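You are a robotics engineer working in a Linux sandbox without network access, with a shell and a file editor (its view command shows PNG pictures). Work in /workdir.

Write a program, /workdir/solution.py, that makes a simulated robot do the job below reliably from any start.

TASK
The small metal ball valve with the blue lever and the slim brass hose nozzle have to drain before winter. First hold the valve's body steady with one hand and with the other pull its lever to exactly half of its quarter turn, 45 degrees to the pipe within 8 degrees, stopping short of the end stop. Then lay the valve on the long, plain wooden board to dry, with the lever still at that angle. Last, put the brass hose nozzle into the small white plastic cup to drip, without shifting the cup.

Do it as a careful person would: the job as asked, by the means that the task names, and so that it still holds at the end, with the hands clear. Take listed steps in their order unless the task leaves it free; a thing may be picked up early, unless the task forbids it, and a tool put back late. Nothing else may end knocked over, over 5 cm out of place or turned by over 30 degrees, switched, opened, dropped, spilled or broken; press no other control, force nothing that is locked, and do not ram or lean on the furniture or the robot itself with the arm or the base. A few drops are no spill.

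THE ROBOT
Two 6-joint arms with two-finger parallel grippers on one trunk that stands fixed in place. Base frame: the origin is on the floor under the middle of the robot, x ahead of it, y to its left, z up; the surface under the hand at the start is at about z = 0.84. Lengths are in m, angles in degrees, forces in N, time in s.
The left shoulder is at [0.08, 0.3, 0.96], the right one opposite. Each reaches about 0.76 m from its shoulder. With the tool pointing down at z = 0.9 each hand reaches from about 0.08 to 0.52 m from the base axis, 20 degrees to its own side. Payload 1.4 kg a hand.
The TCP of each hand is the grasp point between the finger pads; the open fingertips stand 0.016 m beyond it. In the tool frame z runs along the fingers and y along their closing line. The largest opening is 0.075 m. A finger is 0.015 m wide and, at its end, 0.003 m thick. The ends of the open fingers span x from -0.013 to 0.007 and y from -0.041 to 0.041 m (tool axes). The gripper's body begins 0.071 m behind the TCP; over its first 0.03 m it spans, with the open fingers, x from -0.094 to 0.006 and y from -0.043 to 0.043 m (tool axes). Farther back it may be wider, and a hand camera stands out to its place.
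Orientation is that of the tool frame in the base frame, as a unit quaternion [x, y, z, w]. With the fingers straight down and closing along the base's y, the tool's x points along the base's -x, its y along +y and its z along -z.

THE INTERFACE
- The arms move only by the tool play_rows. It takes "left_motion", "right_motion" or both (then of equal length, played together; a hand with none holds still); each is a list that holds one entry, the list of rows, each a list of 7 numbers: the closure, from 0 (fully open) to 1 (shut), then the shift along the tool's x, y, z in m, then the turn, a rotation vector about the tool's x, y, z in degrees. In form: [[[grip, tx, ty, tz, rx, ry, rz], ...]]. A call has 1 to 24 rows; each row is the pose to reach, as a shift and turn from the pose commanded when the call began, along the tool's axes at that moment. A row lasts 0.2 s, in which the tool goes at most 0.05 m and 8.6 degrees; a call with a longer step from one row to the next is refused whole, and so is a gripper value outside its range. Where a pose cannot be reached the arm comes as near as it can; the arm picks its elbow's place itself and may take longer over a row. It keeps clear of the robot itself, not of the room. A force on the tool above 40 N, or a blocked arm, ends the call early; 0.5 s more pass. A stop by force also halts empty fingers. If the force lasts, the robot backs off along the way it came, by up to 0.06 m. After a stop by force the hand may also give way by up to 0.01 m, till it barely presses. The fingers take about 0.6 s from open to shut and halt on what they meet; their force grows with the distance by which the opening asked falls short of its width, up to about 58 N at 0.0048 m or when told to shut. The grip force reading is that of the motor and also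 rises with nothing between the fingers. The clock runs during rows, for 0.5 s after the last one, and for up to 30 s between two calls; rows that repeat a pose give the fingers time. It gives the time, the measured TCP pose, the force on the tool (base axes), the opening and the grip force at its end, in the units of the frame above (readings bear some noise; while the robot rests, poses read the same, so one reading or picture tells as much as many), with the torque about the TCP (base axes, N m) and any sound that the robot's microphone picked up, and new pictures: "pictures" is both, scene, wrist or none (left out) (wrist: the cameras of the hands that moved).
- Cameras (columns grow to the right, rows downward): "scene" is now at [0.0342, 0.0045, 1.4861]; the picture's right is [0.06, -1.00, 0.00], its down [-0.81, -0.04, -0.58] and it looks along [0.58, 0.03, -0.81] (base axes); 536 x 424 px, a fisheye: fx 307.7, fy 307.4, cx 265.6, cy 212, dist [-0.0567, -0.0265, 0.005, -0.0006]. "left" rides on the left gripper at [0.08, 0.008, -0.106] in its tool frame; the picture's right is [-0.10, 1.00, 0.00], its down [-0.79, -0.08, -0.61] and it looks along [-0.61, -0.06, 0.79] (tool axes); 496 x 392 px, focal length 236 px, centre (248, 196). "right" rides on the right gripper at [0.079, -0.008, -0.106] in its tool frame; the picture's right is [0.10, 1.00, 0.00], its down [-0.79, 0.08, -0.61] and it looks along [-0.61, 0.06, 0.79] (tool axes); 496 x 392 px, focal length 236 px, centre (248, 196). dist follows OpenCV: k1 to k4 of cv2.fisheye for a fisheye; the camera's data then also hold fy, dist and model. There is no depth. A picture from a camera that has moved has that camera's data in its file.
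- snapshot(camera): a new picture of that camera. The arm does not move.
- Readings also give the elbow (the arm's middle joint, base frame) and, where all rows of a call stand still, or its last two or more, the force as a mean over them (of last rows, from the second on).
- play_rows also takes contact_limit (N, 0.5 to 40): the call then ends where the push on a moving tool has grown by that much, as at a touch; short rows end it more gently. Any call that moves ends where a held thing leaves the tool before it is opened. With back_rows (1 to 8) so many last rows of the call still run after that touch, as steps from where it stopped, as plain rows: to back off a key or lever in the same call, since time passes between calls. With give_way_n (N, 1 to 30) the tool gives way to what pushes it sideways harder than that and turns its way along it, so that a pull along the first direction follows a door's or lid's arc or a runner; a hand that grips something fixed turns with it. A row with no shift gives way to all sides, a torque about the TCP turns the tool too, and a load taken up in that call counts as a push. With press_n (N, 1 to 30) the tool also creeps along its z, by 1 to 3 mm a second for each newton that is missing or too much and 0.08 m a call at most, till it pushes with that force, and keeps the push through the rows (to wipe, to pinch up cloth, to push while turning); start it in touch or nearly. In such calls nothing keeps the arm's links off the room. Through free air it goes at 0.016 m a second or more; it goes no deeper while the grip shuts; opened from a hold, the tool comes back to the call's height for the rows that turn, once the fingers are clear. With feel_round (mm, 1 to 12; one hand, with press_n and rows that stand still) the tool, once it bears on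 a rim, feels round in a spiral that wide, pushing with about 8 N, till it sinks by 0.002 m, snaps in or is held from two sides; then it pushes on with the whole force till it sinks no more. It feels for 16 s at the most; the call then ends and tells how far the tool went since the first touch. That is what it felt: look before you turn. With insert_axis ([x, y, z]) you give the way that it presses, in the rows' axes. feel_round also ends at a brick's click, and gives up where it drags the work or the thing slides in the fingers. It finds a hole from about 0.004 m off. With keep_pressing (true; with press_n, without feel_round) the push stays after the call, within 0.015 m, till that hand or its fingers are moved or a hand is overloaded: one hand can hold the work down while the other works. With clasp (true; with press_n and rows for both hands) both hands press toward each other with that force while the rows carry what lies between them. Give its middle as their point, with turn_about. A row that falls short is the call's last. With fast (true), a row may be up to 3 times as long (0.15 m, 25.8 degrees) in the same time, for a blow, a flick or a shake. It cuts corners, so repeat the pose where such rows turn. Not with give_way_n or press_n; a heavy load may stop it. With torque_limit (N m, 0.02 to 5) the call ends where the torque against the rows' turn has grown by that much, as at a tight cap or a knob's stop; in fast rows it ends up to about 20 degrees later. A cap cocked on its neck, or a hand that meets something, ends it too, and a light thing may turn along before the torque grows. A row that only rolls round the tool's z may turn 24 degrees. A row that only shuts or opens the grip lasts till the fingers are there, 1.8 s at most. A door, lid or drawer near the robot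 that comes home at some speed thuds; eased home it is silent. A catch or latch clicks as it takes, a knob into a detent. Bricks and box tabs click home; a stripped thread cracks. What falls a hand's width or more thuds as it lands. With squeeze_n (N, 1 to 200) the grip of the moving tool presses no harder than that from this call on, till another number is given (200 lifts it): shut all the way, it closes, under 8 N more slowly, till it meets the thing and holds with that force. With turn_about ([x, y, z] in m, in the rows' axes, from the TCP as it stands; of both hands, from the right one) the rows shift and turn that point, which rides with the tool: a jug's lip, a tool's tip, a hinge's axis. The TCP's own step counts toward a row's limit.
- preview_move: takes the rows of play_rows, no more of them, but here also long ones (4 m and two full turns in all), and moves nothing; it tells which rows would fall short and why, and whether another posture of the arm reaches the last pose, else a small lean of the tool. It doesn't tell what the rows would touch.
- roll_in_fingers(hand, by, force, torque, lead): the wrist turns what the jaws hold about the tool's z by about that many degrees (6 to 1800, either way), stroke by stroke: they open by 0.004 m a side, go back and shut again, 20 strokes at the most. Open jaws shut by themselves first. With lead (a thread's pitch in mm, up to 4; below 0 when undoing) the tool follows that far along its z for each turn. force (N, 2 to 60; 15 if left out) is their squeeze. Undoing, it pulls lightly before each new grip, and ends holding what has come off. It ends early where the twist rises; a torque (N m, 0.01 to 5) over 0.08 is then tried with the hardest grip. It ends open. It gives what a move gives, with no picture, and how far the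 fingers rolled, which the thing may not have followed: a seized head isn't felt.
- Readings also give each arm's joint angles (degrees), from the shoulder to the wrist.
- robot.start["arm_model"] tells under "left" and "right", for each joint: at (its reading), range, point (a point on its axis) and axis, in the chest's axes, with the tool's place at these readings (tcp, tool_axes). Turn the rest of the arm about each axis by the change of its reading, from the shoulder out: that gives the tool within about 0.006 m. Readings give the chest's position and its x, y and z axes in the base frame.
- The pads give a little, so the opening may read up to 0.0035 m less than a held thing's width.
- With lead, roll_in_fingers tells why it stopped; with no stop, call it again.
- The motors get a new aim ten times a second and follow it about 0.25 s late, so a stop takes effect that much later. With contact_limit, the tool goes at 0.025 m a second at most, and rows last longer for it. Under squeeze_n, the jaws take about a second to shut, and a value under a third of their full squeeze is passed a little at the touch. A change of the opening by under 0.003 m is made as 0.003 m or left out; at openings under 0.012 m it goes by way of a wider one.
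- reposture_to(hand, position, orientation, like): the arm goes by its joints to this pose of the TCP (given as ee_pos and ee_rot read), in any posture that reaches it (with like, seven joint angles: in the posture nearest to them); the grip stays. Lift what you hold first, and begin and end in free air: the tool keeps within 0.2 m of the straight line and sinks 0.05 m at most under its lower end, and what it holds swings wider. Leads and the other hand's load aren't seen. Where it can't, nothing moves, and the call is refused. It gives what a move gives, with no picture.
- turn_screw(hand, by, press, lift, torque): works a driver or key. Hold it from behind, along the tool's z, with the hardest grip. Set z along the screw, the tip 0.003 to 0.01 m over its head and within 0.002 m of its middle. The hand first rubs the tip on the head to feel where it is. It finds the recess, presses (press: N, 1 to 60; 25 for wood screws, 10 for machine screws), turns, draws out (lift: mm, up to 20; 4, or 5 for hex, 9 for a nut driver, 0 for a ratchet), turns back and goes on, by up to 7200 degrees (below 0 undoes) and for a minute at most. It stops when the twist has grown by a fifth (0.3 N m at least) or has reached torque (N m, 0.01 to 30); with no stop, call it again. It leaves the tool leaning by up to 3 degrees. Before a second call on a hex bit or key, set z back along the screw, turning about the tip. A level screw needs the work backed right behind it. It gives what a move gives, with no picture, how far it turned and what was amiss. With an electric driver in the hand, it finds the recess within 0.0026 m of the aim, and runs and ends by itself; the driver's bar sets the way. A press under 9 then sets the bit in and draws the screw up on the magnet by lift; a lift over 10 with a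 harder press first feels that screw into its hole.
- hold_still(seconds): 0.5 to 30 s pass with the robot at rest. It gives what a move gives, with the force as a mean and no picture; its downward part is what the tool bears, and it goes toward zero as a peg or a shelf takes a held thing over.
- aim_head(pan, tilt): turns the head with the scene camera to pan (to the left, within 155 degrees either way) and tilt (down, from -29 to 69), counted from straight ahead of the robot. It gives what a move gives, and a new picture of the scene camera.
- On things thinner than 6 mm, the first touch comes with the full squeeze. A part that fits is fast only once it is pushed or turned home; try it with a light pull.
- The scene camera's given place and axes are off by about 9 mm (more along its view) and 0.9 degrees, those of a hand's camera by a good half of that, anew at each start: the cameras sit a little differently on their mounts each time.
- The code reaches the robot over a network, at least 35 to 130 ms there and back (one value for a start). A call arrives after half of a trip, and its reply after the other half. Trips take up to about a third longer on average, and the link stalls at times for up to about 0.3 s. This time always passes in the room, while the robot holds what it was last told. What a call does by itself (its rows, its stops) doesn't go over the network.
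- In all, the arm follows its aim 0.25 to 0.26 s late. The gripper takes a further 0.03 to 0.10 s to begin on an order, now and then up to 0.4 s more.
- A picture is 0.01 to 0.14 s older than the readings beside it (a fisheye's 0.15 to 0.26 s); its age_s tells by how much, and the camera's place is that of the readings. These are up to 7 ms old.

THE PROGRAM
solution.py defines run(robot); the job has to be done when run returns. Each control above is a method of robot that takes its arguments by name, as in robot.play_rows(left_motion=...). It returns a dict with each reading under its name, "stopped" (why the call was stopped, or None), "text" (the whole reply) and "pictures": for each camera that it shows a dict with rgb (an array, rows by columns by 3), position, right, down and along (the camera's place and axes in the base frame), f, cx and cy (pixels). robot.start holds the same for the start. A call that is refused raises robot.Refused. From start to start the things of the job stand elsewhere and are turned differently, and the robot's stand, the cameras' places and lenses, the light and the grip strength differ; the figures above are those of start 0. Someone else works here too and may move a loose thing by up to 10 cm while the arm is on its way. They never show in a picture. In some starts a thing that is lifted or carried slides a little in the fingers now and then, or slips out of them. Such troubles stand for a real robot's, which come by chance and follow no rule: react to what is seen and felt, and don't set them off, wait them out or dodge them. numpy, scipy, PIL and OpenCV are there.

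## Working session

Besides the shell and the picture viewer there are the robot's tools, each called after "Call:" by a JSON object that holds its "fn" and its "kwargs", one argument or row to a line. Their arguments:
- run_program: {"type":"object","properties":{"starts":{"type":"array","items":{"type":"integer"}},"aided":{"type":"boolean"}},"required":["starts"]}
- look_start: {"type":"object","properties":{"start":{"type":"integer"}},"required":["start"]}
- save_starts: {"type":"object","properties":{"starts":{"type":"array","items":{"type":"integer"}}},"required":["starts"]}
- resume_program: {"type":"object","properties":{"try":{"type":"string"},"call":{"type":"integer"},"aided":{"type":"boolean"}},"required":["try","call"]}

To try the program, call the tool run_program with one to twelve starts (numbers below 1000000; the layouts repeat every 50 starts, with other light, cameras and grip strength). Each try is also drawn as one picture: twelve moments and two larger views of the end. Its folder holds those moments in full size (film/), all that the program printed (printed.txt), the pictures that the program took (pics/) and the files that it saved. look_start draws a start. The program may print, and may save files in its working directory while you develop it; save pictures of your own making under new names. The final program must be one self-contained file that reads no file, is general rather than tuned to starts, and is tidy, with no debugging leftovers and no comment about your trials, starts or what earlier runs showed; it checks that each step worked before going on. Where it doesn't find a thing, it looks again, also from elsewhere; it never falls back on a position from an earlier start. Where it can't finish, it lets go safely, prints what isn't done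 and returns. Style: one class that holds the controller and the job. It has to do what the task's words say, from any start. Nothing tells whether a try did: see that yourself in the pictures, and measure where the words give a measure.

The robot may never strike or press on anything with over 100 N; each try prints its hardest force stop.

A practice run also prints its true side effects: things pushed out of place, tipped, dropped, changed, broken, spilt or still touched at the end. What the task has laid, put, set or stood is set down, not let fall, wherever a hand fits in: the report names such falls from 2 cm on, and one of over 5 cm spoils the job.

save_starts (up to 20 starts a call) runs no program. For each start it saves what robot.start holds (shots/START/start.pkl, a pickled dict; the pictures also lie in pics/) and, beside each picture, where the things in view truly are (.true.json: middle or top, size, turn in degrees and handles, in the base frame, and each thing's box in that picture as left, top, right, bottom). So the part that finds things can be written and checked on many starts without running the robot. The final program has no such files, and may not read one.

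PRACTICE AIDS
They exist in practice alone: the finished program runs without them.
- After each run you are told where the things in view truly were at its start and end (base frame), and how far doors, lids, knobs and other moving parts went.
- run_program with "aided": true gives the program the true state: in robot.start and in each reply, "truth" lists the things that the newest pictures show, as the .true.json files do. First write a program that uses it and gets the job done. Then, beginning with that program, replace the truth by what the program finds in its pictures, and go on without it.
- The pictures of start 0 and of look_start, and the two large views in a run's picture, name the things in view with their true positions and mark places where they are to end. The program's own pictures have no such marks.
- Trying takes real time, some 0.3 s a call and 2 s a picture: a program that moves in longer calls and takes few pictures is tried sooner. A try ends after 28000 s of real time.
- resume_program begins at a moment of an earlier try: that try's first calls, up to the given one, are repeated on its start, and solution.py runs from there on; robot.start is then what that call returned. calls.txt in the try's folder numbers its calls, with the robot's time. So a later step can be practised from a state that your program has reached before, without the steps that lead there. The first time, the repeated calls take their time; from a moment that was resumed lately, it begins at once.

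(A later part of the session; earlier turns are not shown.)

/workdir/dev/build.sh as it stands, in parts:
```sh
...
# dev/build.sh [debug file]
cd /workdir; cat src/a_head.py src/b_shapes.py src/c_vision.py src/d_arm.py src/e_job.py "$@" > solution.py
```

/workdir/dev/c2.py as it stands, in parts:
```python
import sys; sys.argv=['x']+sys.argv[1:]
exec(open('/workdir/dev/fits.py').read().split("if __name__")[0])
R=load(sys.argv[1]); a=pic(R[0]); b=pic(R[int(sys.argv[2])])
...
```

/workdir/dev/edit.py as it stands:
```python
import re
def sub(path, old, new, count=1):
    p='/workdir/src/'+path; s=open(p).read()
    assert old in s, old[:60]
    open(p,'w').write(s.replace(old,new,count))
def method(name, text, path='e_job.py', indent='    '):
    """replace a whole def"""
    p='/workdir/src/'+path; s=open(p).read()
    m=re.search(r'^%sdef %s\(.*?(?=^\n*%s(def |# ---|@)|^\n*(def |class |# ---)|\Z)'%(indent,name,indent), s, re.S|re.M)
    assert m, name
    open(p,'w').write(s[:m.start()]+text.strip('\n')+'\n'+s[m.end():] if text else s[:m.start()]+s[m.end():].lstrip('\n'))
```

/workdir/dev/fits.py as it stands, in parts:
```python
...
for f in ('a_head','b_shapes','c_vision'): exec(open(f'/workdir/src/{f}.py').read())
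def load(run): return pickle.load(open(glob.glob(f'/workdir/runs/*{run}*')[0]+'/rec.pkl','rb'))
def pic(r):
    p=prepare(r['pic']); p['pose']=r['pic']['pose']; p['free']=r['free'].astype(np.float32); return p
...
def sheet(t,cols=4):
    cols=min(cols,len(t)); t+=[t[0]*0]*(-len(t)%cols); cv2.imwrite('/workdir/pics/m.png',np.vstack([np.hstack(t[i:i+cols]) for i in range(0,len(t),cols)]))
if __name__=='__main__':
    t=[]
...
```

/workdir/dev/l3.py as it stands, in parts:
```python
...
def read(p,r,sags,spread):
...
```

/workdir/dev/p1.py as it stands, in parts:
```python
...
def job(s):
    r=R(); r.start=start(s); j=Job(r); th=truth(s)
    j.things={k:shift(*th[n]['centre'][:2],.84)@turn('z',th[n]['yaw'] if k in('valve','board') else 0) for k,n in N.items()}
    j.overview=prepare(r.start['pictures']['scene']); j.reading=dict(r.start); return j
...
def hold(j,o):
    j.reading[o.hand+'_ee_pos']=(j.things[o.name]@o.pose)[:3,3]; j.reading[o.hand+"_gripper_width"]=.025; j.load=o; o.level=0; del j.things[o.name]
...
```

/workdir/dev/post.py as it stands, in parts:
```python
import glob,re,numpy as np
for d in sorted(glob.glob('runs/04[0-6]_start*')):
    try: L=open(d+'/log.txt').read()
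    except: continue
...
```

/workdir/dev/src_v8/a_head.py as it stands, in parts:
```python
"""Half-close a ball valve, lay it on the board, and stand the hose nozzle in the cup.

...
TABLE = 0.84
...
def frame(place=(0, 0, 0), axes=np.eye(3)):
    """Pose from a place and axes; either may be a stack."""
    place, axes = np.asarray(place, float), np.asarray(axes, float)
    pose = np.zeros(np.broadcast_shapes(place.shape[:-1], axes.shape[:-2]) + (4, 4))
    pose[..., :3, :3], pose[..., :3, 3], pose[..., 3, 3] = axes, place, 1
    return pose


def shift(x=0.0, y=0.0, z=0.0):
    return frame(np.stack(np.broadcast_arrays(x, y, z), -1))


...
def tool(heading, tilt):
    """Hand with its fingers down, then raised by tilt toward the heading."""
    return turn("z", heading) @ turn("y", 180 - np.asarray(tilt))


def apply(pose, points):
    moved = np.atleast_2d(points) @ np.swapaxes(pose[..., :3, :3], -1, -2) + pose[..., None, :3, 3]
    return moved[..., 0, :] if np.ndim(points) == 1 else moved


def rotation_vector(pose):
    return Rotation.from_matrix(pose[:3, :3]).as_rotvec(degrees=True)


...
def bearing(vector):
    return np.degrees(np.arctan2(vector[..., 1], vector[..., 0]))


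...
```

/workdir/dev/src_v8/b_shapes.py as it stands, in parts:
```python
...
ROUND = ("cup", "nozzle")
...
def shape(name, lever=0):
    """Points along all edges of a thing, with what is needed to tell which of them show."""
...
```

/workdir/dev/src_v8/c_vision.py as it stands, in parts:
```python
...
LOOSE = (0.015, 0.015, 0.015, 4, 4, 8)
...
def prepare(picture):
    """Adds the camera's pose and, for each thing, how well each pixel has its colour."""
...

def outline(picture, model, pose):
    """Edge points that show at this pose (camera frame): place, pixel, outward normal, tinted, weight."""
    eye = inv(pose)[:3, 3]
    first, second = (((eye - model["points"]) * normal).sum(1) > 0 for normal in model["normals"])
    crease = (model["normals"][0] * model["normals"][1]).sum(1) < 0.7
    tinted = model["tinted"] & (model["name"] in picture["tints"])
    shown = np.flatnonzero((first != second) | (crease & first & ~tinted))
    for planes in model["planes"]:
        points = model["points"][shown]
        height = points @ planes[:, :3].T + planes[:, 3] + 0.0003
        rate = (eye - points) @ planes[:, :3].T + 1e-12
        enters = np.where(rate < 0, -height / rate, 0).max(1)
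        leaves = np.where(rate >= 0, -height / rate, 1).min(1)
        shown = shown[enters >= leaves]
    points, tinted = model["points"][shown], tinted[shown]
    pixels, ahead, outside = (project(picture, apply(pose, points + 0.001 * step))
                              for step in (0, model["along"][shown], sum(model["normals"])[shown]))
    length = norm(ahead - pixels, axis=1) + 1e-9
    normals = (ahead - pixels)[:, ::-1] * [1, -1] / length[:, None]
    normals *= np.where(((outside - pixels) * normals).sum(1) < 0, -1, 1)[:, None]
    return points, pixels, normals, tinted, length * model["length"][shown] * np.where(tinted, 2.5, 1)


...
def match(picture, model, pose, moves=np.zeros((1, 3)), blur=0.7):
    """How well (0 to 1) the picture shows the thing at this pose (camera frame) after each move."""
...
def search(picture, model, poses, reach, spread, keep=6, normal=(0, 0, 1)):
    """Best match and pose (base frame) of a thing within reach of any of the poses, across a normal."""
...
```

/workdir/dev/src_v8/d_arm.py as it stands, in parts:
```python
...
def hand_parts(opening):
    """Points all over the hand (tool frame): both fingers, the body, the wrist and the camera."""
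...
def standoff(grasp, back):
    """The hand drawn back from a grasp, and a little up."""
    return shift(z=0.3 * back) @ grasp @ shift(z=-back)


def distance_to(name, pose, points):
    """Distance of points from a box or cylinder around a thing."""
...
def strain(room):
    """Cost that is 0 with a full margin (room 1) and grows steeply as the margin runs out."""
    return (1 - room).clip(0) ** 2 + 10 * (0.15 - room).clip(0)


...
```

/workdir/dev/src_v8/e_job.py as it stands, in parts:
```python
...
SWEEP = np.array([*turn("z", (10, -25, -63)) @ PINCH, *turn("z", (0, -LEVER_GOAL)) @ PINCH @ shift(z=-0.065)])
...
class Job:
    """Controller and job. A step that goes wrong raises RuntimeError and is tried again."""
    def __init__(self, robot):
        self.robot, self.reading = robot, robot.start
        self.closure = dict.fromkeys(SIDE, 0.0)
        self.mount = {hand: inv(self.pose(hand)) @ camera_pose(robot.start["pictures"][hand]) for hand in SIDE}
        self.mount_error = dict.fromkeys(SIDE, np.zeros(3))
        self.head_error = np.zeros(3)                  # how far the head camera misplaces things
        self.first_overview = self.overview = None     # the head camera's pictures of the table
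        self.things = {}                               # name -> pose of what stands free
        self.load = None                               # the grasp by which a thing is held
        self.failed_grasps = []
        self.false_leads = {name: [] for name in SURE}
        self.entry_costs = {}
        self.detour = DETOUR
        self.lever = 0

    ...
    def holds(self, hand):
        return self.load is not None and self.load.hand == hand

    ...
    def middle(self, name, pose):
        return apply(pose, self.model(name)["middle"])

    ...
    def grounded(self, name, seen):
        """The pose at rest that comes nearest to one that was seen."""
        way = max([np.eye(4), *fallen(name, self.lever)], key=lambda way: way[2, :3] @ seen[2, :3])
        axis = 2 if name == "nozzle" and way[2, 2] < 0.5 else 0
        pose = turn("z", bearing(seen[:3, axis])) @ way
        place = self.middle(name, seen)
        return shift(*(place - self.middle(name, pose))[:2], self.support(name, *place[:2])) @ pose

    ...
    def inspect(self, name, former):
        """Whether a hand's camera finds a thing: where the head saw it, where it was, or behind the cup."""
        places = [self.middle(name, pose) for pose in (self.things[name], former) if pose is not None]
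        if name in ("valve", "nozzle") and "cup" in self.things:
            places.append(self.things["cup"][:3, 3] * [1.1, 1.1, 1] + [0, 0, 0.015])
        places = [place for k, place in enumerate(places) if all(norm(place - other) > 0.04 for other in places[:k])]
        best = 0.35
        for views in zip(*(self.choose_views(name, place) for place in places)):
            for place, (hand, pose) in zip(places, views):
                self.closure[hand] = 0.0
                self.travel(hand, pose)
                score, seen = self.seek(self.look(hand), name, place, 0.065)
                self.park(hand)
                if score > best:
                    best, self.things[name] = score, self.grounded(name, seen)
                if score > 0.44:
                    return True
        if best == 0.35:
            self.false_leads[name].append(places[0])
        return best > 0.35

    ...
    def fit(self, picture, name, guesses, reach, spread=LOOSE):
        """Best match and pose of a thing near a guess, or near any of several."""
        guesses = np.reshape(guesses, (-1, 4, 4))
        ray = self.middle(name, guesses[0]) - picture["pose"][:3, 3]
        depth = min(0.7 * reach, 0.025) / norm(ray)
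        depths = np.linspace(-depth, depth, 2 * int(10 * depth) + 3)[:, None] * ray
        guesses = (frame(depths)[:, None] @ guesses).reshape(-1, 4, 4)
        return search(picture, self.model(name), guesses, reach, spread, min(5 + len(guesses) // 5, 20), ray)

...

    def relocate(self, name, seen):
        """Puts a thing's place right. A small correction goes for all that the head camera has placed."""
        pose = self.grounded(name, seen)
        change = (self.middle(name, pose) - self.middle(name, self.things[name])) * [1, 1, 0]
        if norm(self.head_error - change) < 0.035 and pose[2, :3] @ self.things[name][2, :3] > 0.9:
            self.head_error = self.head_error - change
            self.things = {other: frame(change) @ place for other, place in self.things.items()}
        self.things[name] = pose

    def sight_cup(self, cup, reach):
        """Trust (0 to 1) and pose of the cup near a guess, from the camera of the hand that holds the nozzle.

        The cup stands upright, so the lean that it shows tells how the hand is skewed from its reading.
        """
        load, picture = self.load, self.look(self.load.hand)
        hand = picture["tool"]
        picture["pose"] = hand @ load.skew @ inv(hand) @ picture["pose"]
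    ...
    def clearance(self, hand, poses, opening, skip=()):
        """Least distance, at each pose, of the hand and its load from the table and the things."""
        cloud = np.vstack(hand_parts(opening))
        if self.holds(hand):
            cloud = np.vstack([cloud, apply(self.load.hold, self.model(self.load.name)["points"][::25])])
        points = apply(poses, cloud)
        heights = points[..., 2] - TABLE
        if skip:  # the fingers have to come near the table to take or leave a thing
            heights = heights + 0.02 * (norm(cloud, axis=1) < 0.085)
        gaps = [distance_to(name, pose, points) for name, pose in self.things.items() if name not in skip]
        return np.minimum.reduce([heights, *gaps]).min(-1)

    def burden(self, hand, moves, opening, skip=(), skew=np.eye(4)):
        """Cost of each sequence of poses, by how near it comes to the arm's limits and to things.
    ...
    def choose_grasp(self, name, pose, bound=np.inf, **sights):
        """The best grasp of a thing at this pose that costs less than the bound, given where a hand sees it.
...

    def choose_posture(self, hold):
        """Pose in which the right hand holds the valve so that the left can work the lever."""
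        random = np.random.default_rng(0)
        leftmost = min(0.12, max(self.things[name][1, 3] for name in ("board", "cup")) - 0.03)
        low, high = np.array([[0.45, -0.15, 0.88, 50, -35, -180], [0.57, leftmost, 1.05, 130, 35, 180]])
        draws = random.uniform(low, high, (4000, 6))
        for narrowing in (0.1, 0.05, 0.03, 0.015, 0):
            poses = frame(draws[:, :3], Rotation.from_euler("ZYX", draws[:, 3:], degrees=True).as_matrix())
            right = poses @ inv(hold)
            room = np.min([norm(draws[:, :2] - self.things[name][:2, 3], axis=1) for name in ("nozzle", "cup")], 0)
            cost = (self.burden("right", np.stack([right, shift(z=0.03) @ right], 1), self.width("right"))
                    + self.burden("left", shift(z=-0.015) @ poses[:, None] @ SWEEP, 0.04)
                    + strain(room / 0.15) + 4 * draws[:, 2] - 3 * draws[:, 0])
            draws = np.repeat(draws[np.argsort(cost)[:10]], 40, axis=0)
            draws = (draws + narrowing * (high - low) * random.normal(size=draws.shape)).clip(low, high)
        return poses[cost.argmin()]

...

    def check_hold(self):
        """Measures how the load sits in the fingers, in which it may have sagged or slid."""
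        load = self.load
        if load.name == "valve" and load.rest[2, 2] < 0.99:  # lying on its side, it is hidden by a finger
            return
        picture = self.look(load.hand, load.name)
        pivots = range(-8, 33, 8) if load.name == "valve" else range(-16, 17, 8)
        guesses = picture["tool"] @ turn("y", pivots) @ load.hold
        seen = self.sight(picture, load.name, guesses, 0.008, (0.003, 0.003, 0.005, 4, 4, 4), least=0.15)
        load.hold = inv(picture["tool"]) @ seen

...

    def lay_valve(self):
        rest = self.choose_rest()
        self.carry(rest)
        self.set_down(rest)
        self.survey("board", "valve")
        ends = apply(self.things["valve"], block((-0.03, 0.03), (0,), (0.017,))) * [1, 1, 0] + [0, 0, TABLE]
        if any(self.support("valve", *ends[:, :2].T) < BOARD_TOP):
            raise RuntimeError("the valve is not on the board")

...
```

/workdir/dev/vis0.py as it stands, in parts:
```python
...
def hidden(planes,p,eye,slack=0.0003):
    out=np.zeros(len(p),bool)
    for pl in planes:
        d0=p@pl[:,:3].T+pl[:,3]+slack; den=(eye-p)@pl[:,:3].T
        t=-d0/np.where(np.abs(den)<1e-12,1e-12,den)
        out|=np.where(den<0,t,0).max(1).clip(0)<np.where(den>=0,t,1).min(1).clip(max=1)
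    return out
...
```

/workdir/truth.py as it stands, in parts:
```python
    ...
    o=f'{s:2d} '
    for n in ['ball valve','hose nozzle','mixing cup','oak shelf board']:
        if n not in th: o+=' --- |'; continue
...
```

```bash
cd /workdir && cat > dev/brd.py <<'E'
import sys,re,glob,pickle
exec(open('/workdir/dev/fits.py').read().split("if __name__")[0])
S=[]
for d in sorted(glob.glob('runs/04[0-6]_start*')):
    try: R=pickle.load(open(d+'/rec.pkl','rb')); L=open(d+'/log.txt').read()
    except Exception as e: continue
    rests=re.findall(r'choose_rest \[(-?\d+) (-?\d+) (-?\d+)\|(-?\d+)',L)
    rr=[r for r in R if 'lay_valve' in r['where'] and 'check_hold' in r['where']]
    if not rr: continue
    r=rr[-1]; T={t['name']:t for t in r['truth'] or []}
    m=re.findall(r'TRUE oak shelf board (\(.*\))',L); 
    bt=eval(m[0])
    if 'oak shelf board' in T: bt=(T['oak shelf board']['centre'],T['oak shelf board']['yaw'],0)
    head=[x for x in R if x['name']=='board'][0]['pose']
    S.append(dict(run=d[5:],r=r,board=bt,valve=T.get('ball valve'),head=head,rest=rests[-1]))
pickle.dump(S,open('dev/brd.pkl','wb')); print(len(S))
t=[]
for s in S[:48:4]:
    im=s['r']['pic']['rgb'].copy(); cv2.putText(im,s['run'],(3,15),0,.5,(255,0,0),1,16); t.append(cv2.resize(im,None,fx=.75,fy=.75)[...,::-1])
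sheet(t,4)
E
python3 dev/brd.py
```

```text
48
```

View /workdir/pics/m.png

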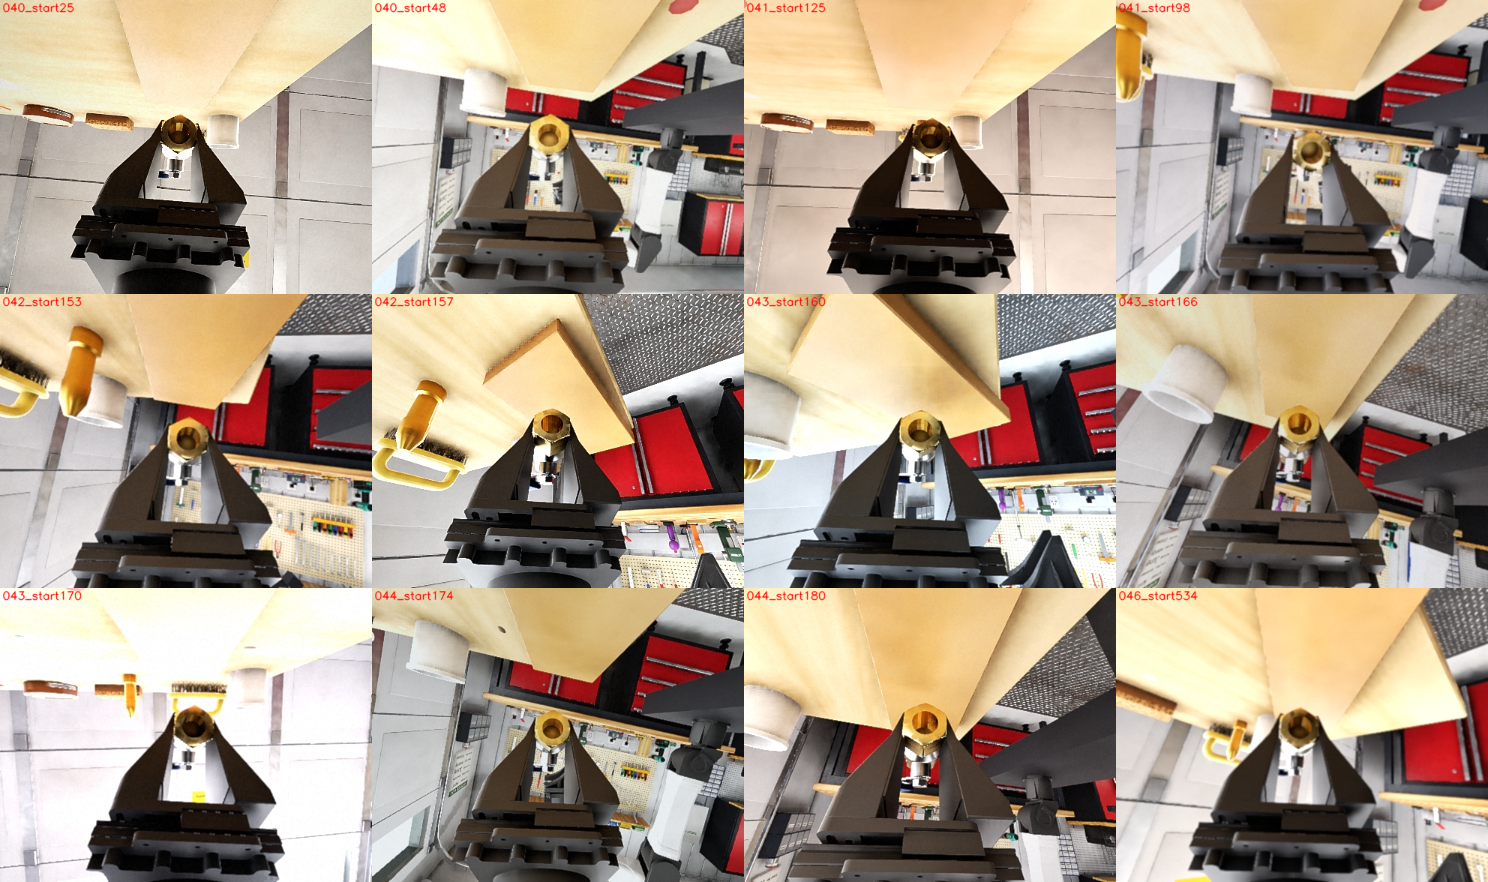

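```bash
cd /workdir && cat > dev/moved.py <<'E'
import glob,re,numpy as np
n=0
for d in sorted(glob.glob('runs/0[1-4][0-9]_start*')):
    try: L=open(d+'/log.txt').read().split('\n')
    except: continue
    if not any('TRUE' in l for l in L[:6]): continue
    n+=1; last={}; held=set()
    for i,l in enumerate(L):
        m=re.match(r' *TRUE (ball valve|hose nozzle|mixing cup|oak shelf board) (\(.*\))',l)
        if re.search(r'grip [lr]',l): held.add(cur)
        k=re.search(r'> pick (\w+)',l)
        if k: cur={'valve':'ball valve','nozzle':'hose nozzle'}[k.group(1)]
        if m:
            v=eval(m.group(2)); nm=m.group(1)
            if nm in last and nm not in held:
                dd=np.array(v[0])-last[nm][0]
                if np.linalg.norm(dd)>0.012 and v[2]<3: print(d[5:],nm,(dd*1000).round(), 'norm %d'%(1000*np.linalg.norm(dd)),'yaw',v[1]-last[nm][1],'line',i,'|',L[i-1].strip()[:60])
            last[nm]=v
print(n)
E
python3 dev/moved.py
```

```text
020_start0 ball valve [ 67. -38.   0.] norm 77 yaw -19.0 line 29 | > take <valve right c3.12 o75 - [31 0 21|-10 40 180]> t=25 #
026_start10 ball valve [-66.  -7.   0.] norm 66 yaw -14.0 line 28 | > take <valve right c0.00 o75 D [-31 0 21|-180 40 -180]> t=2
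026_start10 ball valve [-12.  -1.   0.] norm 12 yaw -3.0 line 30 | travel r [528 -91 914|-94 40 -180] miss [1, 0, 5] clear 25 #
026_start13 ball valve [22.  1.  1.] norm 22 yaw -37.0 line 38 | settle r [674 -15 869|-133 53 -178] miss [-2, 0, -1] clear 4
026_start22 ball valve [14.  2.  0.] norm 14 yaw -56.0 line 34 | settle r [602 -118 861|-140 44 179] miss [0, -1, 2] clear 4 
026_start7 ball valve [39. 47.  0.] norm 61 yaw -2.0 line 33 | > take <valve right c3.00 o75 - [31 0 21|0 40 180]> t=36 #20
027_start10 ball valve [-67.   4.   0.] norm 67 yaw -15.0 line 28 | > take <valve right c0.00 o75 D [-31 0 21|-180 40 -180]> [53
027_start10 ball valve [-25.   1.   0.] norm 25 yaw -6.0 line 30 | travel r [525 -92 920|-90 42 -173] miss [1, 1, -4] clear 26 
027_start4 mixing cup [-15. -10.  -2.] norm 18 yaw -1.0 line 256 | TRUE hose nozzle ([0.591, 0.038, 0.909], -148.0, 22)
028_start10 ball valve [-69. -32.   0.] norm 76 yaw -16.0 line 33 | > take <valve right c0.00 o75 D [-31 0 21|180 40 180]> [535 
033_start19 ball valve [  4. -20.  -1.] norm 20 yaw -19.0 line 190 | ~ heard: thud, thud
033_start19 oak shelf board [ 4. 43.  0.] norm 43 yaw -2.0 line 191 | TRUE ball valve ([0.507, -0.125, 0.862], -78.0, 0)
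033_start21 mixing cup [26. 24.  0.] norm 35 yaw 15.0 line 104 | TRUE hose nozzle ([0.582, 0.222, 0.85], -33.0, 98)
033_start24 mixing cup [  3. -44.   0.] norm 44 yaw -11.0 line 361 | TRUE hose nozzle ([0.607, 0.224, 0.885], 115.0, 25)
034_start32 ball valve [-55. -13.   0.] norm 56 yaw 7.0 line 29 | > take <valve right c0.17 o75 D [-31 0 21|170 32 180]> [498 
034_start40 ball valve [-48.  45.   0.] norm 65 yaw 12.0 line 27 | > take <valve right c3.00 o75 - [31 0 21|0 40 180]> [536 -11
034_start63 ball valve [-30.  53.   0.] norm 60 yaw 5.0 line 29 | > take <valve right c12.47 o75 - [31 0 21|-35 52 180]> [681 
034_start69 ball valve [13.  6.  0.] norm 14 yaw 32.0 line 43 | settle r [494 -75 862|132 38 178] miss [1, 1, 2] clear 4 #42
035_start25 ball valve [14.  2.  1.] norm 14 yaw -25.0 line 38 | ~ STOP stopped in row 4 (right hand): the held thing left th
035_start25 mixing cup [ -2. -25.  -4.] norm 25 yaw -7.0 line 194 | TRUE hose nozzle ([0.709, 0.15, 0.9], -149.0, 15)
035_start25 mixing cup [ 11. -51.   0.] norm 52 yaw 6.0 line 200 | TRUE hose nozzle ([0.726, 0.1, 0.927], -162.0, 10)
035_start25 mixing cup [-39.   8.   0.] norm 39 yaw 13.0 line 228 | TRUE hose nozzle ([0.695, 0.104, 0.886], -157.0, 0)
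035_start64 ball valve [14.  2.  0.] norm 14 yaw -49.0 line 33 | settle r [547 -77 859|167 41 178] miss [-2, -1, 2] clear 2 #
038_start33 ball valve [13.  2.  0.] norm 13 yaw 32.0 line 37 | settle r [532 -166 862|119 40 179] miss [0, 0, -3] clear 1 #
038_start33 oak shelf board [-26. -20.   0.] norm 32 yaw -3.0 line 181 | grip r 0.075 0.1
039_start43 ball valve [ 95. -24.   0.] norm 97 yaw -13.0 line 27 | > take <valve right c3.64 o75 - [31 0 21|-15 24 180]> [568 -
040_start25 mixing cup [-43.  22.   1.] norm 48 yaw -3.0 line 176 | TRUE hose nozzle ([0.673, 0.208, 0.933], -141.0, 22)
040_start47 ball valve [46. 21.  0.] norm 50 yaw -4.0 line 27 | > take <valve right c0.15 o75 D [-31 0 21|-175 36 -180]> [57
040_start48 ball valve [13.  7.  0.] norm 14 yaw 26.0 line 38 | settle r [606 -159 864|140 42 -178] miss [1, -2, 0] clear 5 
040_start63 ball valve [-19.  59.   0.] norm 61 yaw 7.0 line 29 | > take <valve right c13.34 o75 - [31 0 21|-35 52 180]> [681 
041_start113 ball valve [-51. -31.   0.] norm 59 yaw 16.0 line 28 | > take <valve right c14.05 o75 - [31 0 21|-35 52 180]> [680 
041_start113 ball valve [16.  1.  0.] norm 16 yaw -36.0 line 42 | settle r [634 -47 868|-122 52 -178] miss [-1, 1, 2] clear 3 
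041_start113 mixing cup [-33.  11.   0.] norm 34 yaw 5.0 line 249 | TRUE hose nozzle ([0.677, 0.203, 0.937], 99.0, 18)
041_start125 ball valve [12.  3.  0.] norm 12 yaw -24.0 line 37 | settle r [579 -97 863|-102 45 179] miss [0, 1, 0] clear 5 #2
041_start148 ball valve [10.  7.  0.] norm 12 yaw 25.0 line 38 | settle r [605 -159 863|140 41 -177] miss [0, -1, 1] clear 5 
041_start75 ball valve [13.  0.  0.] norm 13 yaw -24.0 line 39 | ~ STOP stopped in row 3 (right hand): the held thing left th
042_start151 ball valve [-10. -70.   0.] norm 70 yaw 8.0 line 27 | > take <valve right c0.00 o75 D [-31 0 21|180 40 180]> [621 
042_start158 ball valve [11. -5.  0.] norm 12 yaw -22.0 line 38 | settle r [645 -96 859|-137 41 178] miss [3, 0, -1] clear 0 #
043_start162 ball valve [-5. 60.  0.] norm 60 yaw -6.0 line 27 | > take <valve right c1.71 o75 D [-31 0 21|-155 40 180]> [590
043_start167 ball valve [-58.  10.   0.] norm 58 yaw 10.0 line 27 | > take <valve right c1.37 o75 D [-31 0 21|-155 36 180]> [577
043_start169 ball valve [12.  5.  0.] norm 13 yaw 31.0 line 40 | settle r [494 -73 861|132 38 178] miss [1, -1, 1] clear 3 #2
043_start171 ball valve [-50. -24.   0.] norm 55 yaw 11.0 line 27 | > take <valve right c0.25 o75 D [-31 0 21|-170 44 -180]> [56
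044_start174 ball valve [ 8. 10.  0.] norm 12 yaw 25.0 line 37 | settle r [523 46 860|170 39 -180] miss [2, 0, 3] clear 4 #25
044_start180 ball valve [43. 89.  0.] norm 98 yaw -11.0 line 28 | > take <valve right c0.88 o75 D [-31 0 21|-155 32 180]> [523
044_start216 ball valve [41. 58.  0.] norm 71 yaw -349.0 line 28 | > take <valve right c3.01 o75 - [31 0 21|0 36 180]> [572 -13
046_start540 ball valve [-12.  -2.   0.] norm 12 yaw 2.0 line 24 | travel r [492 -176 952|-123 40 -180] miss [-3, -1, 5] clear 
046_start540 ball valve [-75. -14.   0.] norm 76 yaw 20.0 line 30 | > take <valve right c3.00 o75 - [31 0 21|0 40 180]> [522 -11
128
```

```bash
cd /workdir && cat > dev/occ.py <<'E'
import sys,re,glob,pickle,json
exec(open('/workdir/dev/fits.py').read().split("if __name__")[0])
def screened(noz,cup):
    M=shape('nozzle'); return dict(M,planes=M['planes']+[p@inv(cup)@noz for p in shape('cup')['planes'][:2]])
out=[];t=[]
for d in sorted(glob.glob('runs/0[34][0-9]_start*')):
    try: R=pickle.load(open(d+'/rec.pkl','rb'))
    except Exception as e: continue
    head={}
    for i,r in enumerate(R):
        if 'dist' in r['pic']:
            if r['score']>.4: head[r['name']]=r['pose']
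            continue
        if r['name']!='nozzle' or 'check_hold' in r['where'] or 'pick' not in r['where'] or r['poses'] is None or len(head)<3 or 'cup' not in head or 'nozzle' not in head: continue
        if head['nozzle'][2,2]<.9 or r['poses'][0][2,2]<.9: continue
        g=r['poses'][len(r['poses'])//2]; cup=frame(g[:3,3]+(head['cup']-head['nozzle'])[:3,3])
        p=pic(r); M=screened(g,cup); v=inv(p['pose'])@g
        a,b=outline(p,shape('nozzle'),v)[4].sum(),outline(p,M,v)[4].sum()
        if b>.93*a: continue
        s0,p0=search(p,shape('nozzle'),r['poses'],*r['args']); s1,p1=search(p,M,r['poses'],*r['args'])
        T={x['name']:x for x in r['truth'] or []}.get('hose nozzle'); c=np.array(T['centre']) if T else np.zeros(3)
        e=lambda q:((apply(q,shape('nozzle')['middle'])-c)*1000).round().astype(int).tolist()
        print(d[5:],i,r['where'][-1],'vis %.2f'%(b/a),'%.2f'%s0,e(p0),'-> %.2f'%s1,e(p1),flush=True)
E
timeout 550 python3 dev/occ.py; ls runs/045_start534/pics | sed -n 1,8p; cat runs/045_start534/pics/131_left.json
```

```text
034_start32 37 find vis 0.24 0.19 [9, 33, 15] -> 0.50 [-1, 12, 2]
046_start534 41 find vis 0.56 0.31 [3, -5, -5] -> 0.49 [2, -5, -4]
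000_left.json
000_left.png
000_right.json
000_right.png
000_scene.json
000_scene.png
002_left.json
002_left.png
{"position": [0.4304, 0.1118, 1.0273], "right": [0.255, 0.9645, 0.07], "down": [0.1899, -0.1209, 0.9743], "along": [0.9481, -0.2351, -0.214], "f": 236.0, "cx": 248.0, "cy": 196.0, "age_s": 0.026}
```

```bash
cd /workdir && cat > dev/occ2.py <<'E'
import sys,re,glob,pickle,json
exec(open('/workdir/dev/fits.py').read().split("if __name__")[0])
def screened(noz,cup):
    M=shape('nozzle'); return dict(M,planes=M['planes']+[p@inv(cup)@noz for p in shape('cup')['planes'][:2]])
noz,cup=shift(.626,.072,.84),shift(.552,.113,.84)
for n,reach in((131,.055),(152,.055),(154,.025),(157,.02),(168,.055),(220,.055)):
    f=f'runs/045_start534/pics/{n}_left'; p=prepare(dict(json.load(open(f+'.json')),rgb=cv2.imread(f+'.png')[...,::-1].copy()))
    ray=apply(noz,[0,0,.04])-p['pose'][:3,3]; depth=min(.7*reach,.025)/norm(ray); G=frame(np.linspace(-depth,depth,2*int(10*depth)+3)[:,None]*ray)@noz
    for M in(shape('nozzle'),screened(noz,cup)):
        s,q=search(p,M,G,reach,LOOSE,6,ray); print(n,'%.2f'%s,((q-noz)[:3,3]*1000).round(),rotation_vector(q).round(),end=' | ')
    print('vis %.2f'%(outline(p,M,inv(p['pose'])@noz)[4].sum()/outline(p,shape('nozzle'),inv(p['pose'])@noz)[4].sum()))
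E
python3 dev/occ2.py
```

```text
131 0.35 [ 18.  -9. -13.] [-2.  1. -0.] | 131 0.49 [ 29. -10. -18.] [-2. -0.  0.] | vis 0.59
152 0.38 [ 4. -5. -3.] [-1. -1. -0.] | 152 0.56 [ 5. -6. -5.] [ 0. -1. -0.] | vis 0.64
154 0.34 [-2.  3.  3.] [-2. -0.  0.] | 154 0.61 [-6.  7.  2.] [0. 3. 0.] | vis 0.62
157 0.22 [-5. 11.  3.] [-2.  1.  0.] | 157 0.52 [-4. 11.  3.] [-2.  0.  0.] | vis 0.59
168 0.34 [ 15. -11.  -8.] [-3. -0.  0.] | 168 0.59 [ 8. -8. -4.] [-4. -1.  0.] | vis 0.48
220 0.35 [34. -9.  9.] [ 5. -2. -0.] | 220 0.53 [ 29. -13. -25.] [-2.  1. -0.] | vis 0.50
```

```bash
cd /workdir && cat > dev/ed9.py <<'E'
import sys; sys.path.insert(0,'dev')
from edit import *
sub('c_vision.py','''def outline(picture, model, pose):
    """Edge points that show at this pose (camera frame): place, pixel, outward normal, tinted, weight."""
''','''def hidden(points, eye, planes):
    """Whether the convex part within these planes stands between each point and the eye."""
    height = points @ planes[:, :3].T + planes[:, 3] + 0.0003
    rate = (eye - points) @ planes[:, :3].T + 1e-12
    return np.where(rate < 0, -height / rate, 0).max(1) < np.where(rate >= 0, -height / rate, 1).min(1)


def outline(picture, model, pose):
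    """Edge points that show at this pose (camera frame): place, pixel, outward normal, tinted, weight.

    Points behind a part of another thing (the model's screens) weigh little.
    """
''')
sub('c_vision.py','''        points = model["points"][shown]
        height = points @ planes[:, :3].T + planes[:, 3] + 0.0003
        rate = (eye - points) @ planes[:, :3].T + 1e-12
        enters = np.where(rate < 0, -height / rate, 0).max(1)
        leaves = np.where(rate >= 0, -height / rate, 1).min(1)
        shown = shown[enters >= leaves]
    points, tinted = model["points"][shown], tinted[shown]
''','''        shown = shown[~hidden(model["points"][shown], eye, planes)]
    points, tinted = model["points"][shown], tinted[shown]
    screened = np.any([hidden(points, eye, planes) for planes in model.get("screens", ())], axis=0)
    weight = model["length"][shown] * np.where(tinted, 2.5, 1) * np.where(screened, 0.12, 1)
''')
sub('c_vision.py','length * model["length"][shown] * np.where(tinted, 2.5, 1)','length * weight')
sub('e_job.py','''        guesses = np.reshape(guesses, (-1, 4, 4))
''','''        guesses, model = np.reshape(guesses, (-1, 4, 4)), self.model(name)
        if name == "nozzle" and not self.load:  # the cup may stand in front of it
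            to_cup = inv(self.things["cup"]) @ self.things[name]
            model = dict(model, screens=[planes @ to_cup for planes in shape("cup")["planes"]])
''')
sub('e_job.py','return search(picture, self.model(name), guesses, reach, spread, min(5','return search(picture, model, guesses, reach, spread, min(5')
method('relocate','''
    def relocate(self, name, seen):
        """Puts a thing's place right, and with an upright one all else that the head camera has placed.

        A large correction may mean that the thing was moved, so it has to come up twice.
        """
        pose = self.grounded(name, seen)
        if min(pose[2, 2], self.things[name][2, 2]) > 0.9:
            change = (pose - self.things[name])[:3, 3] * [1, 1, 0]
            earlier, self.last_error = self.last_error, self.head_error - change
            if norm(self.last_error) > 0.035 and norm(self.last_error - earlier) > 0.025:
                raise RuntimeError(f"the {name} is not where it was")
            self.head_error = self.last_error
            self.things = {other: frame(change) @ place for other, place in self.things.items()}
        self.things[name] = pose
''')
sub('e_job.py','''        self.head_error = np.zeros(3)                  # how far the head camera misplaces things
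''','''        self.head_error = np.zeros(3)                  # how far the head camera misplaces things
        self.last_error = np.zeros(3)                  # the newest measure of that, believed or not
''')
sub('e_job.py','''        places = [self.middle(name, pose) for pose in (self.things[name], former) if pose is not None]
''','''        spotted = self.things[name]
        places = [self.middle(name, pose) for pose in (spotted, former) if pose is not None]
''')
sub('e_job.py','''                    best, self.things[name] = score, self.grounded(name, seen)
''','''                    best, found = score, self.grounded(name, seen)
                    same = min(found[2, 2], spotted[2, 2]) > 0.9 and norm((found - spotted)[:3, 3]) < 0.025
                    self.things[name] = frame((spotted if same else found)[:3, 3], found[:3, :3])
''')
E
python3 dev/ed9.py && cat > dev/p2.py <<'E'
import sys; a=sys.argv; sys.argv=['x']; exec(open('/workdir/dev/p1.py').read().split("if __name__")[0])
def variant(k):
    def clearance(self, hand, poses, opening, skip=()):
        cloud = np.vstack(hand_parts(opening))
        if self.holds(hand):
            cloud = np.vstack([cloud, apply(self.load.hold, self.model(self.load.name)["points"][::25])])
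        points = apply(poses, cloud); heights = points[..., 2] - TABLE
        if skip: heights = heights + 0.02 * (norm(cloud, axis=1) < 0.085)
        gaps = [distance_to(name, pose, points)-k*norm(cloud,axis=1)*(name in ROUND) for name, pose in self.things.items() if name not in skip]
        return np.minimum.reduce([heights, *gaps]).min(-1)
    return clearance
for s in range(50):
    j=job(s); dist=norm((j.things['cup']-j.things['nozzle'])[:2,3])
    if dist>.125: continue
    j.things['valve']=j.things['board']@shift(z=.02); out=f'{s:2d} d{dist*1000:.0f} '
    for k in (0,.05,.1):
        Job.clearance=variant(k); j.entry_costs.clear(); o=j.choose_grasp('nozzle',j.things['nozzle']); g=j.things['nozzle']@o.pose
        parts=hand_parts(o.opening); mv=np.array([g,standoff(g,.025),standoff(g,.055)])
        c=[distance_to('cup',j.things['cup'],apply(mv,p)).min()*1000 for p in (np.vstack(parts[:2]),np.vstack(parts[2:]))]
        out+=f" | {o.cost:.1f} {o.hand[0]}{'D' if o.direct else '-'} h{bearing(g[:3,2]):.0f} t{np.degrees(np.arccos(-g[2,2])):.0f} o{o.opening*1000:.0f} f{c[0]:.0f} c{c[1]:.0f}"
    print(out,flush=True)
E
python3 dev/p2.py
```

```text
 0 d108  | 0.0 lD h0 t45 o75 f23 c59 | 0.1 lD h-40 t40 o75 f24 c41 | 0.1 lD h-40 t40 o75 f24 c41
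 1 d110  | 4.3 rD h30 t70 o75 f7 c17 | 4.3 rD h30 t70 o75 f7 c17 | 4.7 rD h30 t70 o52 f13 c17
 3 d125  | 0.0 lD h-80 t45 o75 f36 c25 | 0.0 lD h-70 t45 o75 f32 c44 | 0.0 lD h-70 t45 o75 f32 c44
 5 d123  | 0.0 lD h0 t45 o75 f34 c28 | 0.0 lD h10 t45 o75 f31 c46 | 0.0 lD h10 t45 o75 f31 c46
 8 d90  | 0.3 lD h-70 t60 o75 f25 c112 | 0.3 lD h-70 t60 o75 f25 c112 | 0.4 lD h-70 t60 o75 f25 c112
 9 d122  | 0.0 lD h-70 t50 o75 f29 c28 | 0.0 lD h10 t50 o75 f39 c102 | 0.0 lD h10 t50 o75 f39 c102
10 d91  | 0.9 lD h-10 t55 o75 f10 c19 | 1.2 lD h-10 t55 o75 f10 c19 | 1.4 lD h-50 t65 o40 f18 c33
13 d112  | 0.6 lD h-20 t60 o75 f15 c32 | 0.6 lD h-10 t60 o75 f19 c40 | 0.8 lD h-20 t60 o52 f24 c32
15 d75  | 0.8 lD h-70 t40 o75 f14 c29 | 1.0 lD h-70 t40 o75 f14 c29 | 1.2 lD h-70 t40 o75 f14 c29
16 d104  | 0.6 lD h-30 t55 o75 f17 c13 | 1.1 lD h-20 t55 o75 f15 c32 | 1.1 lD h-20 t55 o75 f15 c32
18 d120  | 0.3 lD h-40 t60 o75 f20 c19 | 0.7 lD h-50 t60 o75 f19 c29 | 1.0 lD h-50 t60 o75 f19 c29
22 d98  | 1.0 rD h0 t60 o75 f25 c111 | 1.0 rD h10 t60 o75 f32 c118 | 1.0 rD h10 t60 o75 f32 c118
25 d106  | 1.5 lD h-30 t65 o75 f9 c23 | 1.7 lD h-30 t65 o52 f12 c23 | 1.9 lD h-20 t65 o52 f13 c23
26 d110  | 0.0 lD h-80 t45 o75 f25 c31 | 0.0 lD h30 t45 o75 f41 c115 | 0.0 lD h30 t45 o75 f41 c115
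31 d100  | 0.1 lD h-50 t45 o75 f21 c23 | 0.2 lD h-50 t45 o75 f21 c23 | 0.5 lD h-50 t40 o75 f23 c29
32 d80  | 0.9 lD h-40 t55 o40 f15 c61 | 1.0 lD h-40 t55 o40 f15 c61 | 1.2 lD h-40 t55 o40 f15 c61
34 d85  | 0.5 lD h0 t45 o75 f16 c19 | 0.8 lD h0 t45 o75 f16 c19 | 1.4 lD h0 t45 o75 f16 c19
35 d99  | 0.1 lD h-30 t45 o75 f18 c65 | 0.2 lD h-30 t45 o75 f18 c65 | 0.3 lD h-30 t45 o52 f30 c65
37 d77  | 1.2 rD h30 t55 o40 f14 c54 | 1.3 rD h30 t55 o40 f14 c54 | 1.4 rD h30 t55 o40 f14 c54
38 d72  | 0.1 rD h90 t50 o75 f25 c99 | 0.1 rD h90 t50 o75 f25 c99 | 0.1 rD h90 t50 o75 f25 c99
41 d102  | 0.5 lD h-50 t50 o52 f21 c42 | 0.6 lD h-50 t50 o52 f21 c42 | 0.7 lD h-50 t50 o40 f27 c42
42 d92  | 0.8 rD h50 t60 o40 f21 c40 | 0.9 rD h50 t60 o40 f21 c40 | 1.0 rD h50 t60 o40 f21 c40
```

```bash
cd /workdir && cat > dev/ed10.py <<'E'
import sys; sys.path.insert(0,'dev')
from edit import *
sub('e_job.py','''        gaps = [distance_to(name, pose, points) for name, pose in self.things.items() if name not in skip]
''','''        sway = 0.07 * norm(cloud, axis=1)  # the hand is skewed from its reading; round things bear no touch
        gaps = [distance_to(name, pose, points) - sway * (name in ROUND)
                for name, pose in self.things.items() if name not in skip]
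''')
E
python3 dev/ed10.py && cat > dev/p3.py <<'E'
import sys; a=sys.argv; sys.argv=['x']; src=open('/workdir/src/e_job.py').read(); exec(open('/workdir/dev/p1.py').read().split("if __name__")[0])
import textwrap,re
body=textwrap.dedent(re.search(r'    def choose_posture.*?(?=\n    def )',src,re.S).group(0))
V=[]
for w in ('strain(room / 0.15)','4 * strain(room / 0.16)'):
    ns=dict(globals()); exec(body.replace('strain(room / 0.15)',w),ns); V.append(ns['choose_posture'])
for s in range(int(a[1]),50,2):
    j=job(s); tilt=(25,40,55)[s%3]; o=SimpleNamespace(name='valve',hand='right',pose=shift(-.031,0,.021)@tool(0,tilt)); o.hold=inv(o.pose); hold(j,o); out=f'{s:2d} t{tilt}'
    for f in V:
        H=f(j,o.hold); r=H@inv(o.hold)
        b=j.burden("right",np.stack([r,shift(z=.03)@r])[None],.025)[0],j.burden("left",(shift(z=-.015)@H@SWEEP)[None],.04)[0]
        out+=f" | {(H[:3,3]*1000).round().astype(int)} cup {norm((H-j.things['cup'])[:2,3])*1000:.0f} noz {norm((H-j.things['nozzle'])[:2,3])*1000:.0f} b {b[0]:.2f} {b[1]:.2f}"
    print(out,flush=True)
E
export OMP_NUM_THREADS=1; python3 dev/p3.py 0 > /tmp/a & python3 dev/p3.py 1 > /tmp/b; wait; sort -n /tmp/a /tmp/b
```

```text
 0 t25 | [479  69 922] cup 110 noz 109 b 0.00 0.00 | [456 -59 924] cup 221 noz 147 b 0.00 0.01
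 1 t40 | [525  25 947] cup 103 noz 184 b 0.00 0.00 | [494 -14 980] cup 151 noz 221 b 0.00 0.00
 2 t55 | [489  54 956] cup 227 noz 107 b 0.00 0.00 | [465 -22 950] cup 287 noz 159 b 0.00 0.00
 3 t25 | [466  19 932] cup 246 noz 122 b 0.00 0.00 | [480 -16 951] cup 273 noz 151 b 0.00 0.00
 4 t40 | [494  31 919] cup 129 noz 281 b 0.00 0.01 | [464  35 914] cup 158 noz 309 b 0.00 0.01
 5 t55 | [544  41 982] cup 189 noz 138 b 0.00 0.00 | [485  67 955] cup 170 noz 165 b 0.00 0.01
 6 t25 | [494   1 918] cup 152 noz 142 b 0.00 0.00 | [491  12 920] cup 152 noz 151 b 0.00 0.00
 7 t40 | [552 115 946] cup 93 noz 96 b 0.00 0.00 | [450  93 990] cup 166 noz 145 b 0.00 0.00
 8 t55 | [524  69 947] cup 102 noz 125 b 0.00 0.00 | [466 -60 955] cup 189 noz 255 b 0.01 0.01
 9 t25 | [458 106 917] cup 191 noz 140 b 0.00 0.00 | [453 120 915] cup 191 noz 150 b 0.00 0.01
10 t40 | [520 111 953] cup 107 noz 182 b 0.00 0.00 | [486  88 941] cup 136 noz 218 b 0.00 0.00
11 t55 | [518   7 975] cup 147 noz 136 b 0.00 0.03 | [498  -2 982] cup 158 noz 157 b 0.00 0.00
12 t25 | [563  94 957] cup 101 noz 103 b 0.00 0.00 | [506  88 925] cup 148 noz 146 b 0.00 0.01
13 t40 | [568 120 944] cup 151 noz 150 b 0.00 0.00 | [522 100 919] cup 201 noz 192 b 0.00 0.00
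14 t55 | [507  87 936] cup 130 noz 142 b 0.00 0.00 | [503  78 919] cup 140 noz 140 b 0.00 0.01
15 t25 | [452  95 911] cup 131 noz 126 b 0.00 0.00 | [450  95 911] cup 134 noz 128 b 0.00 0.00
16 t40 | [531  10 951] cup 110 noz 114 b 0.00 0.00 | [501  -8 956] cup 143 noz 143 b 0.00 0.01
17 t55 | [570  87 971] cup 101 noz 108 b 0.00 0.00 | [511  67 945] cup 138 noz 158 b 0.01 0.00
18 t25 | [468  45 919] cup 128 noz 235 b 0.00 0.00 | [458  20 921] cup 151 noz 253 b 0.00 0.00
19 t40 | [499  44 923] cup 114 noz 123 b 0.00 0.00 | [491  41 966] cup 121 noz 125 b 0.00 0.00
20 t55 | [500  60 945] cup 166 noz 199 b 0.00 0.00 | [513  72 933] cup 148 noz 196 b 0.00 0.00
21 t25 | [549  18 938] cup 216 noz 106 b 0.00 0.00 | [483  76 922] cup 194 noz 153 b 0.00 0.00
22 t40 | [495  36 917] cup 206 noz 153 b 0.00 0.00 | [488  43 919] cup 214 noz 162 b 0.00 0.00
23 t55 | [509  48 943] cup 123 noz 120 b 0.00 0.00 | [483  42 993] cup 147 noz 140 b 0.00 0.00
24 t25 | [568  32 941] cup 159 noz 134 b 0.00 0.00 | [564  47 940] cup 146 noz 147 b 0.00 0.00
25 t40 | [568 120 944] cup 152 noz 168 b 0.00 0.00 | [556  48 937] cup 206 noz 184 b 0.00 0.00
26 t55 | [562 100 970] cup 54 noz 56 b 0.00 0.00 | [454 -36 963] cup 227 noz 118 b 0.00 0.00
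27 t25 | [467 -48 941] cup 120 noz 192 b 0.00 0.00 | [450 -44 957] cup 132 noz 209 b 0.00 0.00
28 t40 | [528 120 951] cup 124 noz 84 b 0.00 0.00 | [ 453  -31 1009] cup 274 noz 145 b 0.00 0.00
29 t55 | [521  54 959] cup 95 noz 91 b 0.00 0.00 | [453  64 989] cup 137 noz 139 b 0.00 0.00
30 t25 | [563  35 939] cup 145 noz 141 b 0.00 0.00 | [561  40 937] cup 142 noz 146 b 0.00 0.01
31 t40 | [506 -53 978] cup 183 noz 197 b 0.00 0.02 | [509  -9 978] cup 139 noz 161 b 0.00 0.00
32 t55 | [543  77 960] cup 82 noz 87 b 0.00 0.00 | [472  77 955] cup 139 noz 158 b 0.00 0.00
33 t25 | [492  33 916] cup 128 noz 228 b 0.00 0.00 | [468  20 921] cup 155 noz 242 b 0.00 0.01
34 t40 | [509 -24 978] cup 144 noz 152 b 0.00 0.02 | [496 -25 981] cup 149 noz 162 b 0.00 0.00
35 t55 | [513  40 973] cup 217 noz 121 b 0.00 0.00 | [504  -4 973] cup 260 noz 166 b 0.00 0.00
36 t25 | [561 120 944] cup 124 noz 96 b 0.00 0.00 | [463 120 909] cup 209 noz 173 b 0.00 0.01
37 t40 | [506 -13 949] cup 125 noz 114 b 0.00 0.00 | [ 465  -24 1000] cup 162 noz 156 b 0.00 0.00
38 t55 | [486 -45 990] cup 157 noz 87 b 0.00 0.00 | [478 -68 997] cup 181 noz 112 b 0.00 0.03
39 t25 | [450 -18 920] cup 293 noz 116 b 0.00 0.00 | [478 -83 960] cup 347 noz 151 b 0.00 0.01
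40 t40 | [559 111 939] cup 118 noz 268 b 0.00 0.00 | [540  55 932] cup 158 noz 238 b 0.00 0.00
41 t55 | [522  75 947] cup 146 noz 110 b 0.00 0.00 | [484  50 966] cup 190 noz 136 b 0.00 0.00
42 t25 | [474 -23 932] cup 127 noz 188 b 0.00 0.00 | [467 -50 943] cup 149 noz 200 b 0.00 0.00
43 t40 | [505  58 935] cup 172 noz 140 b 0.00 0.00 | [522 114 930] cup 135 noz 163 b 0.00 0.00
44 t55 | [537  80 954] cup 95 noz 164 b 0.00 0.00 | [516  36 923] cup 142 noz 135 b 0.01 0.00
45 t25 | [526  31 934] cup 115 noz 140 b 0.00 0.00 | [465  28 923] cup 159 noz 186 b 0.00 0.00
46 t40 | [538  60 931] cup 136 noz 145 b 0.00 0.00 | [517  50 940] cup 157 noz 165 b 0.00 0.00
47 t55 | [ 550   39 1022] cup 157 noz 151 b 0.00 0.00 | [461  -8 941] cup 173 noz 161 b 0.00 0.04
48 t25 | [539   7 934] cup 148 noz 155 b 0.00 0.00 | [470  61 917] cup 152 noz 237 b 0.00 0.00
49 t40 | [543 120 947] cup 77 noz 79 b 0.00 0.00 | [450  95 977] cup 162 noz 149 b 0.00 0.00
```

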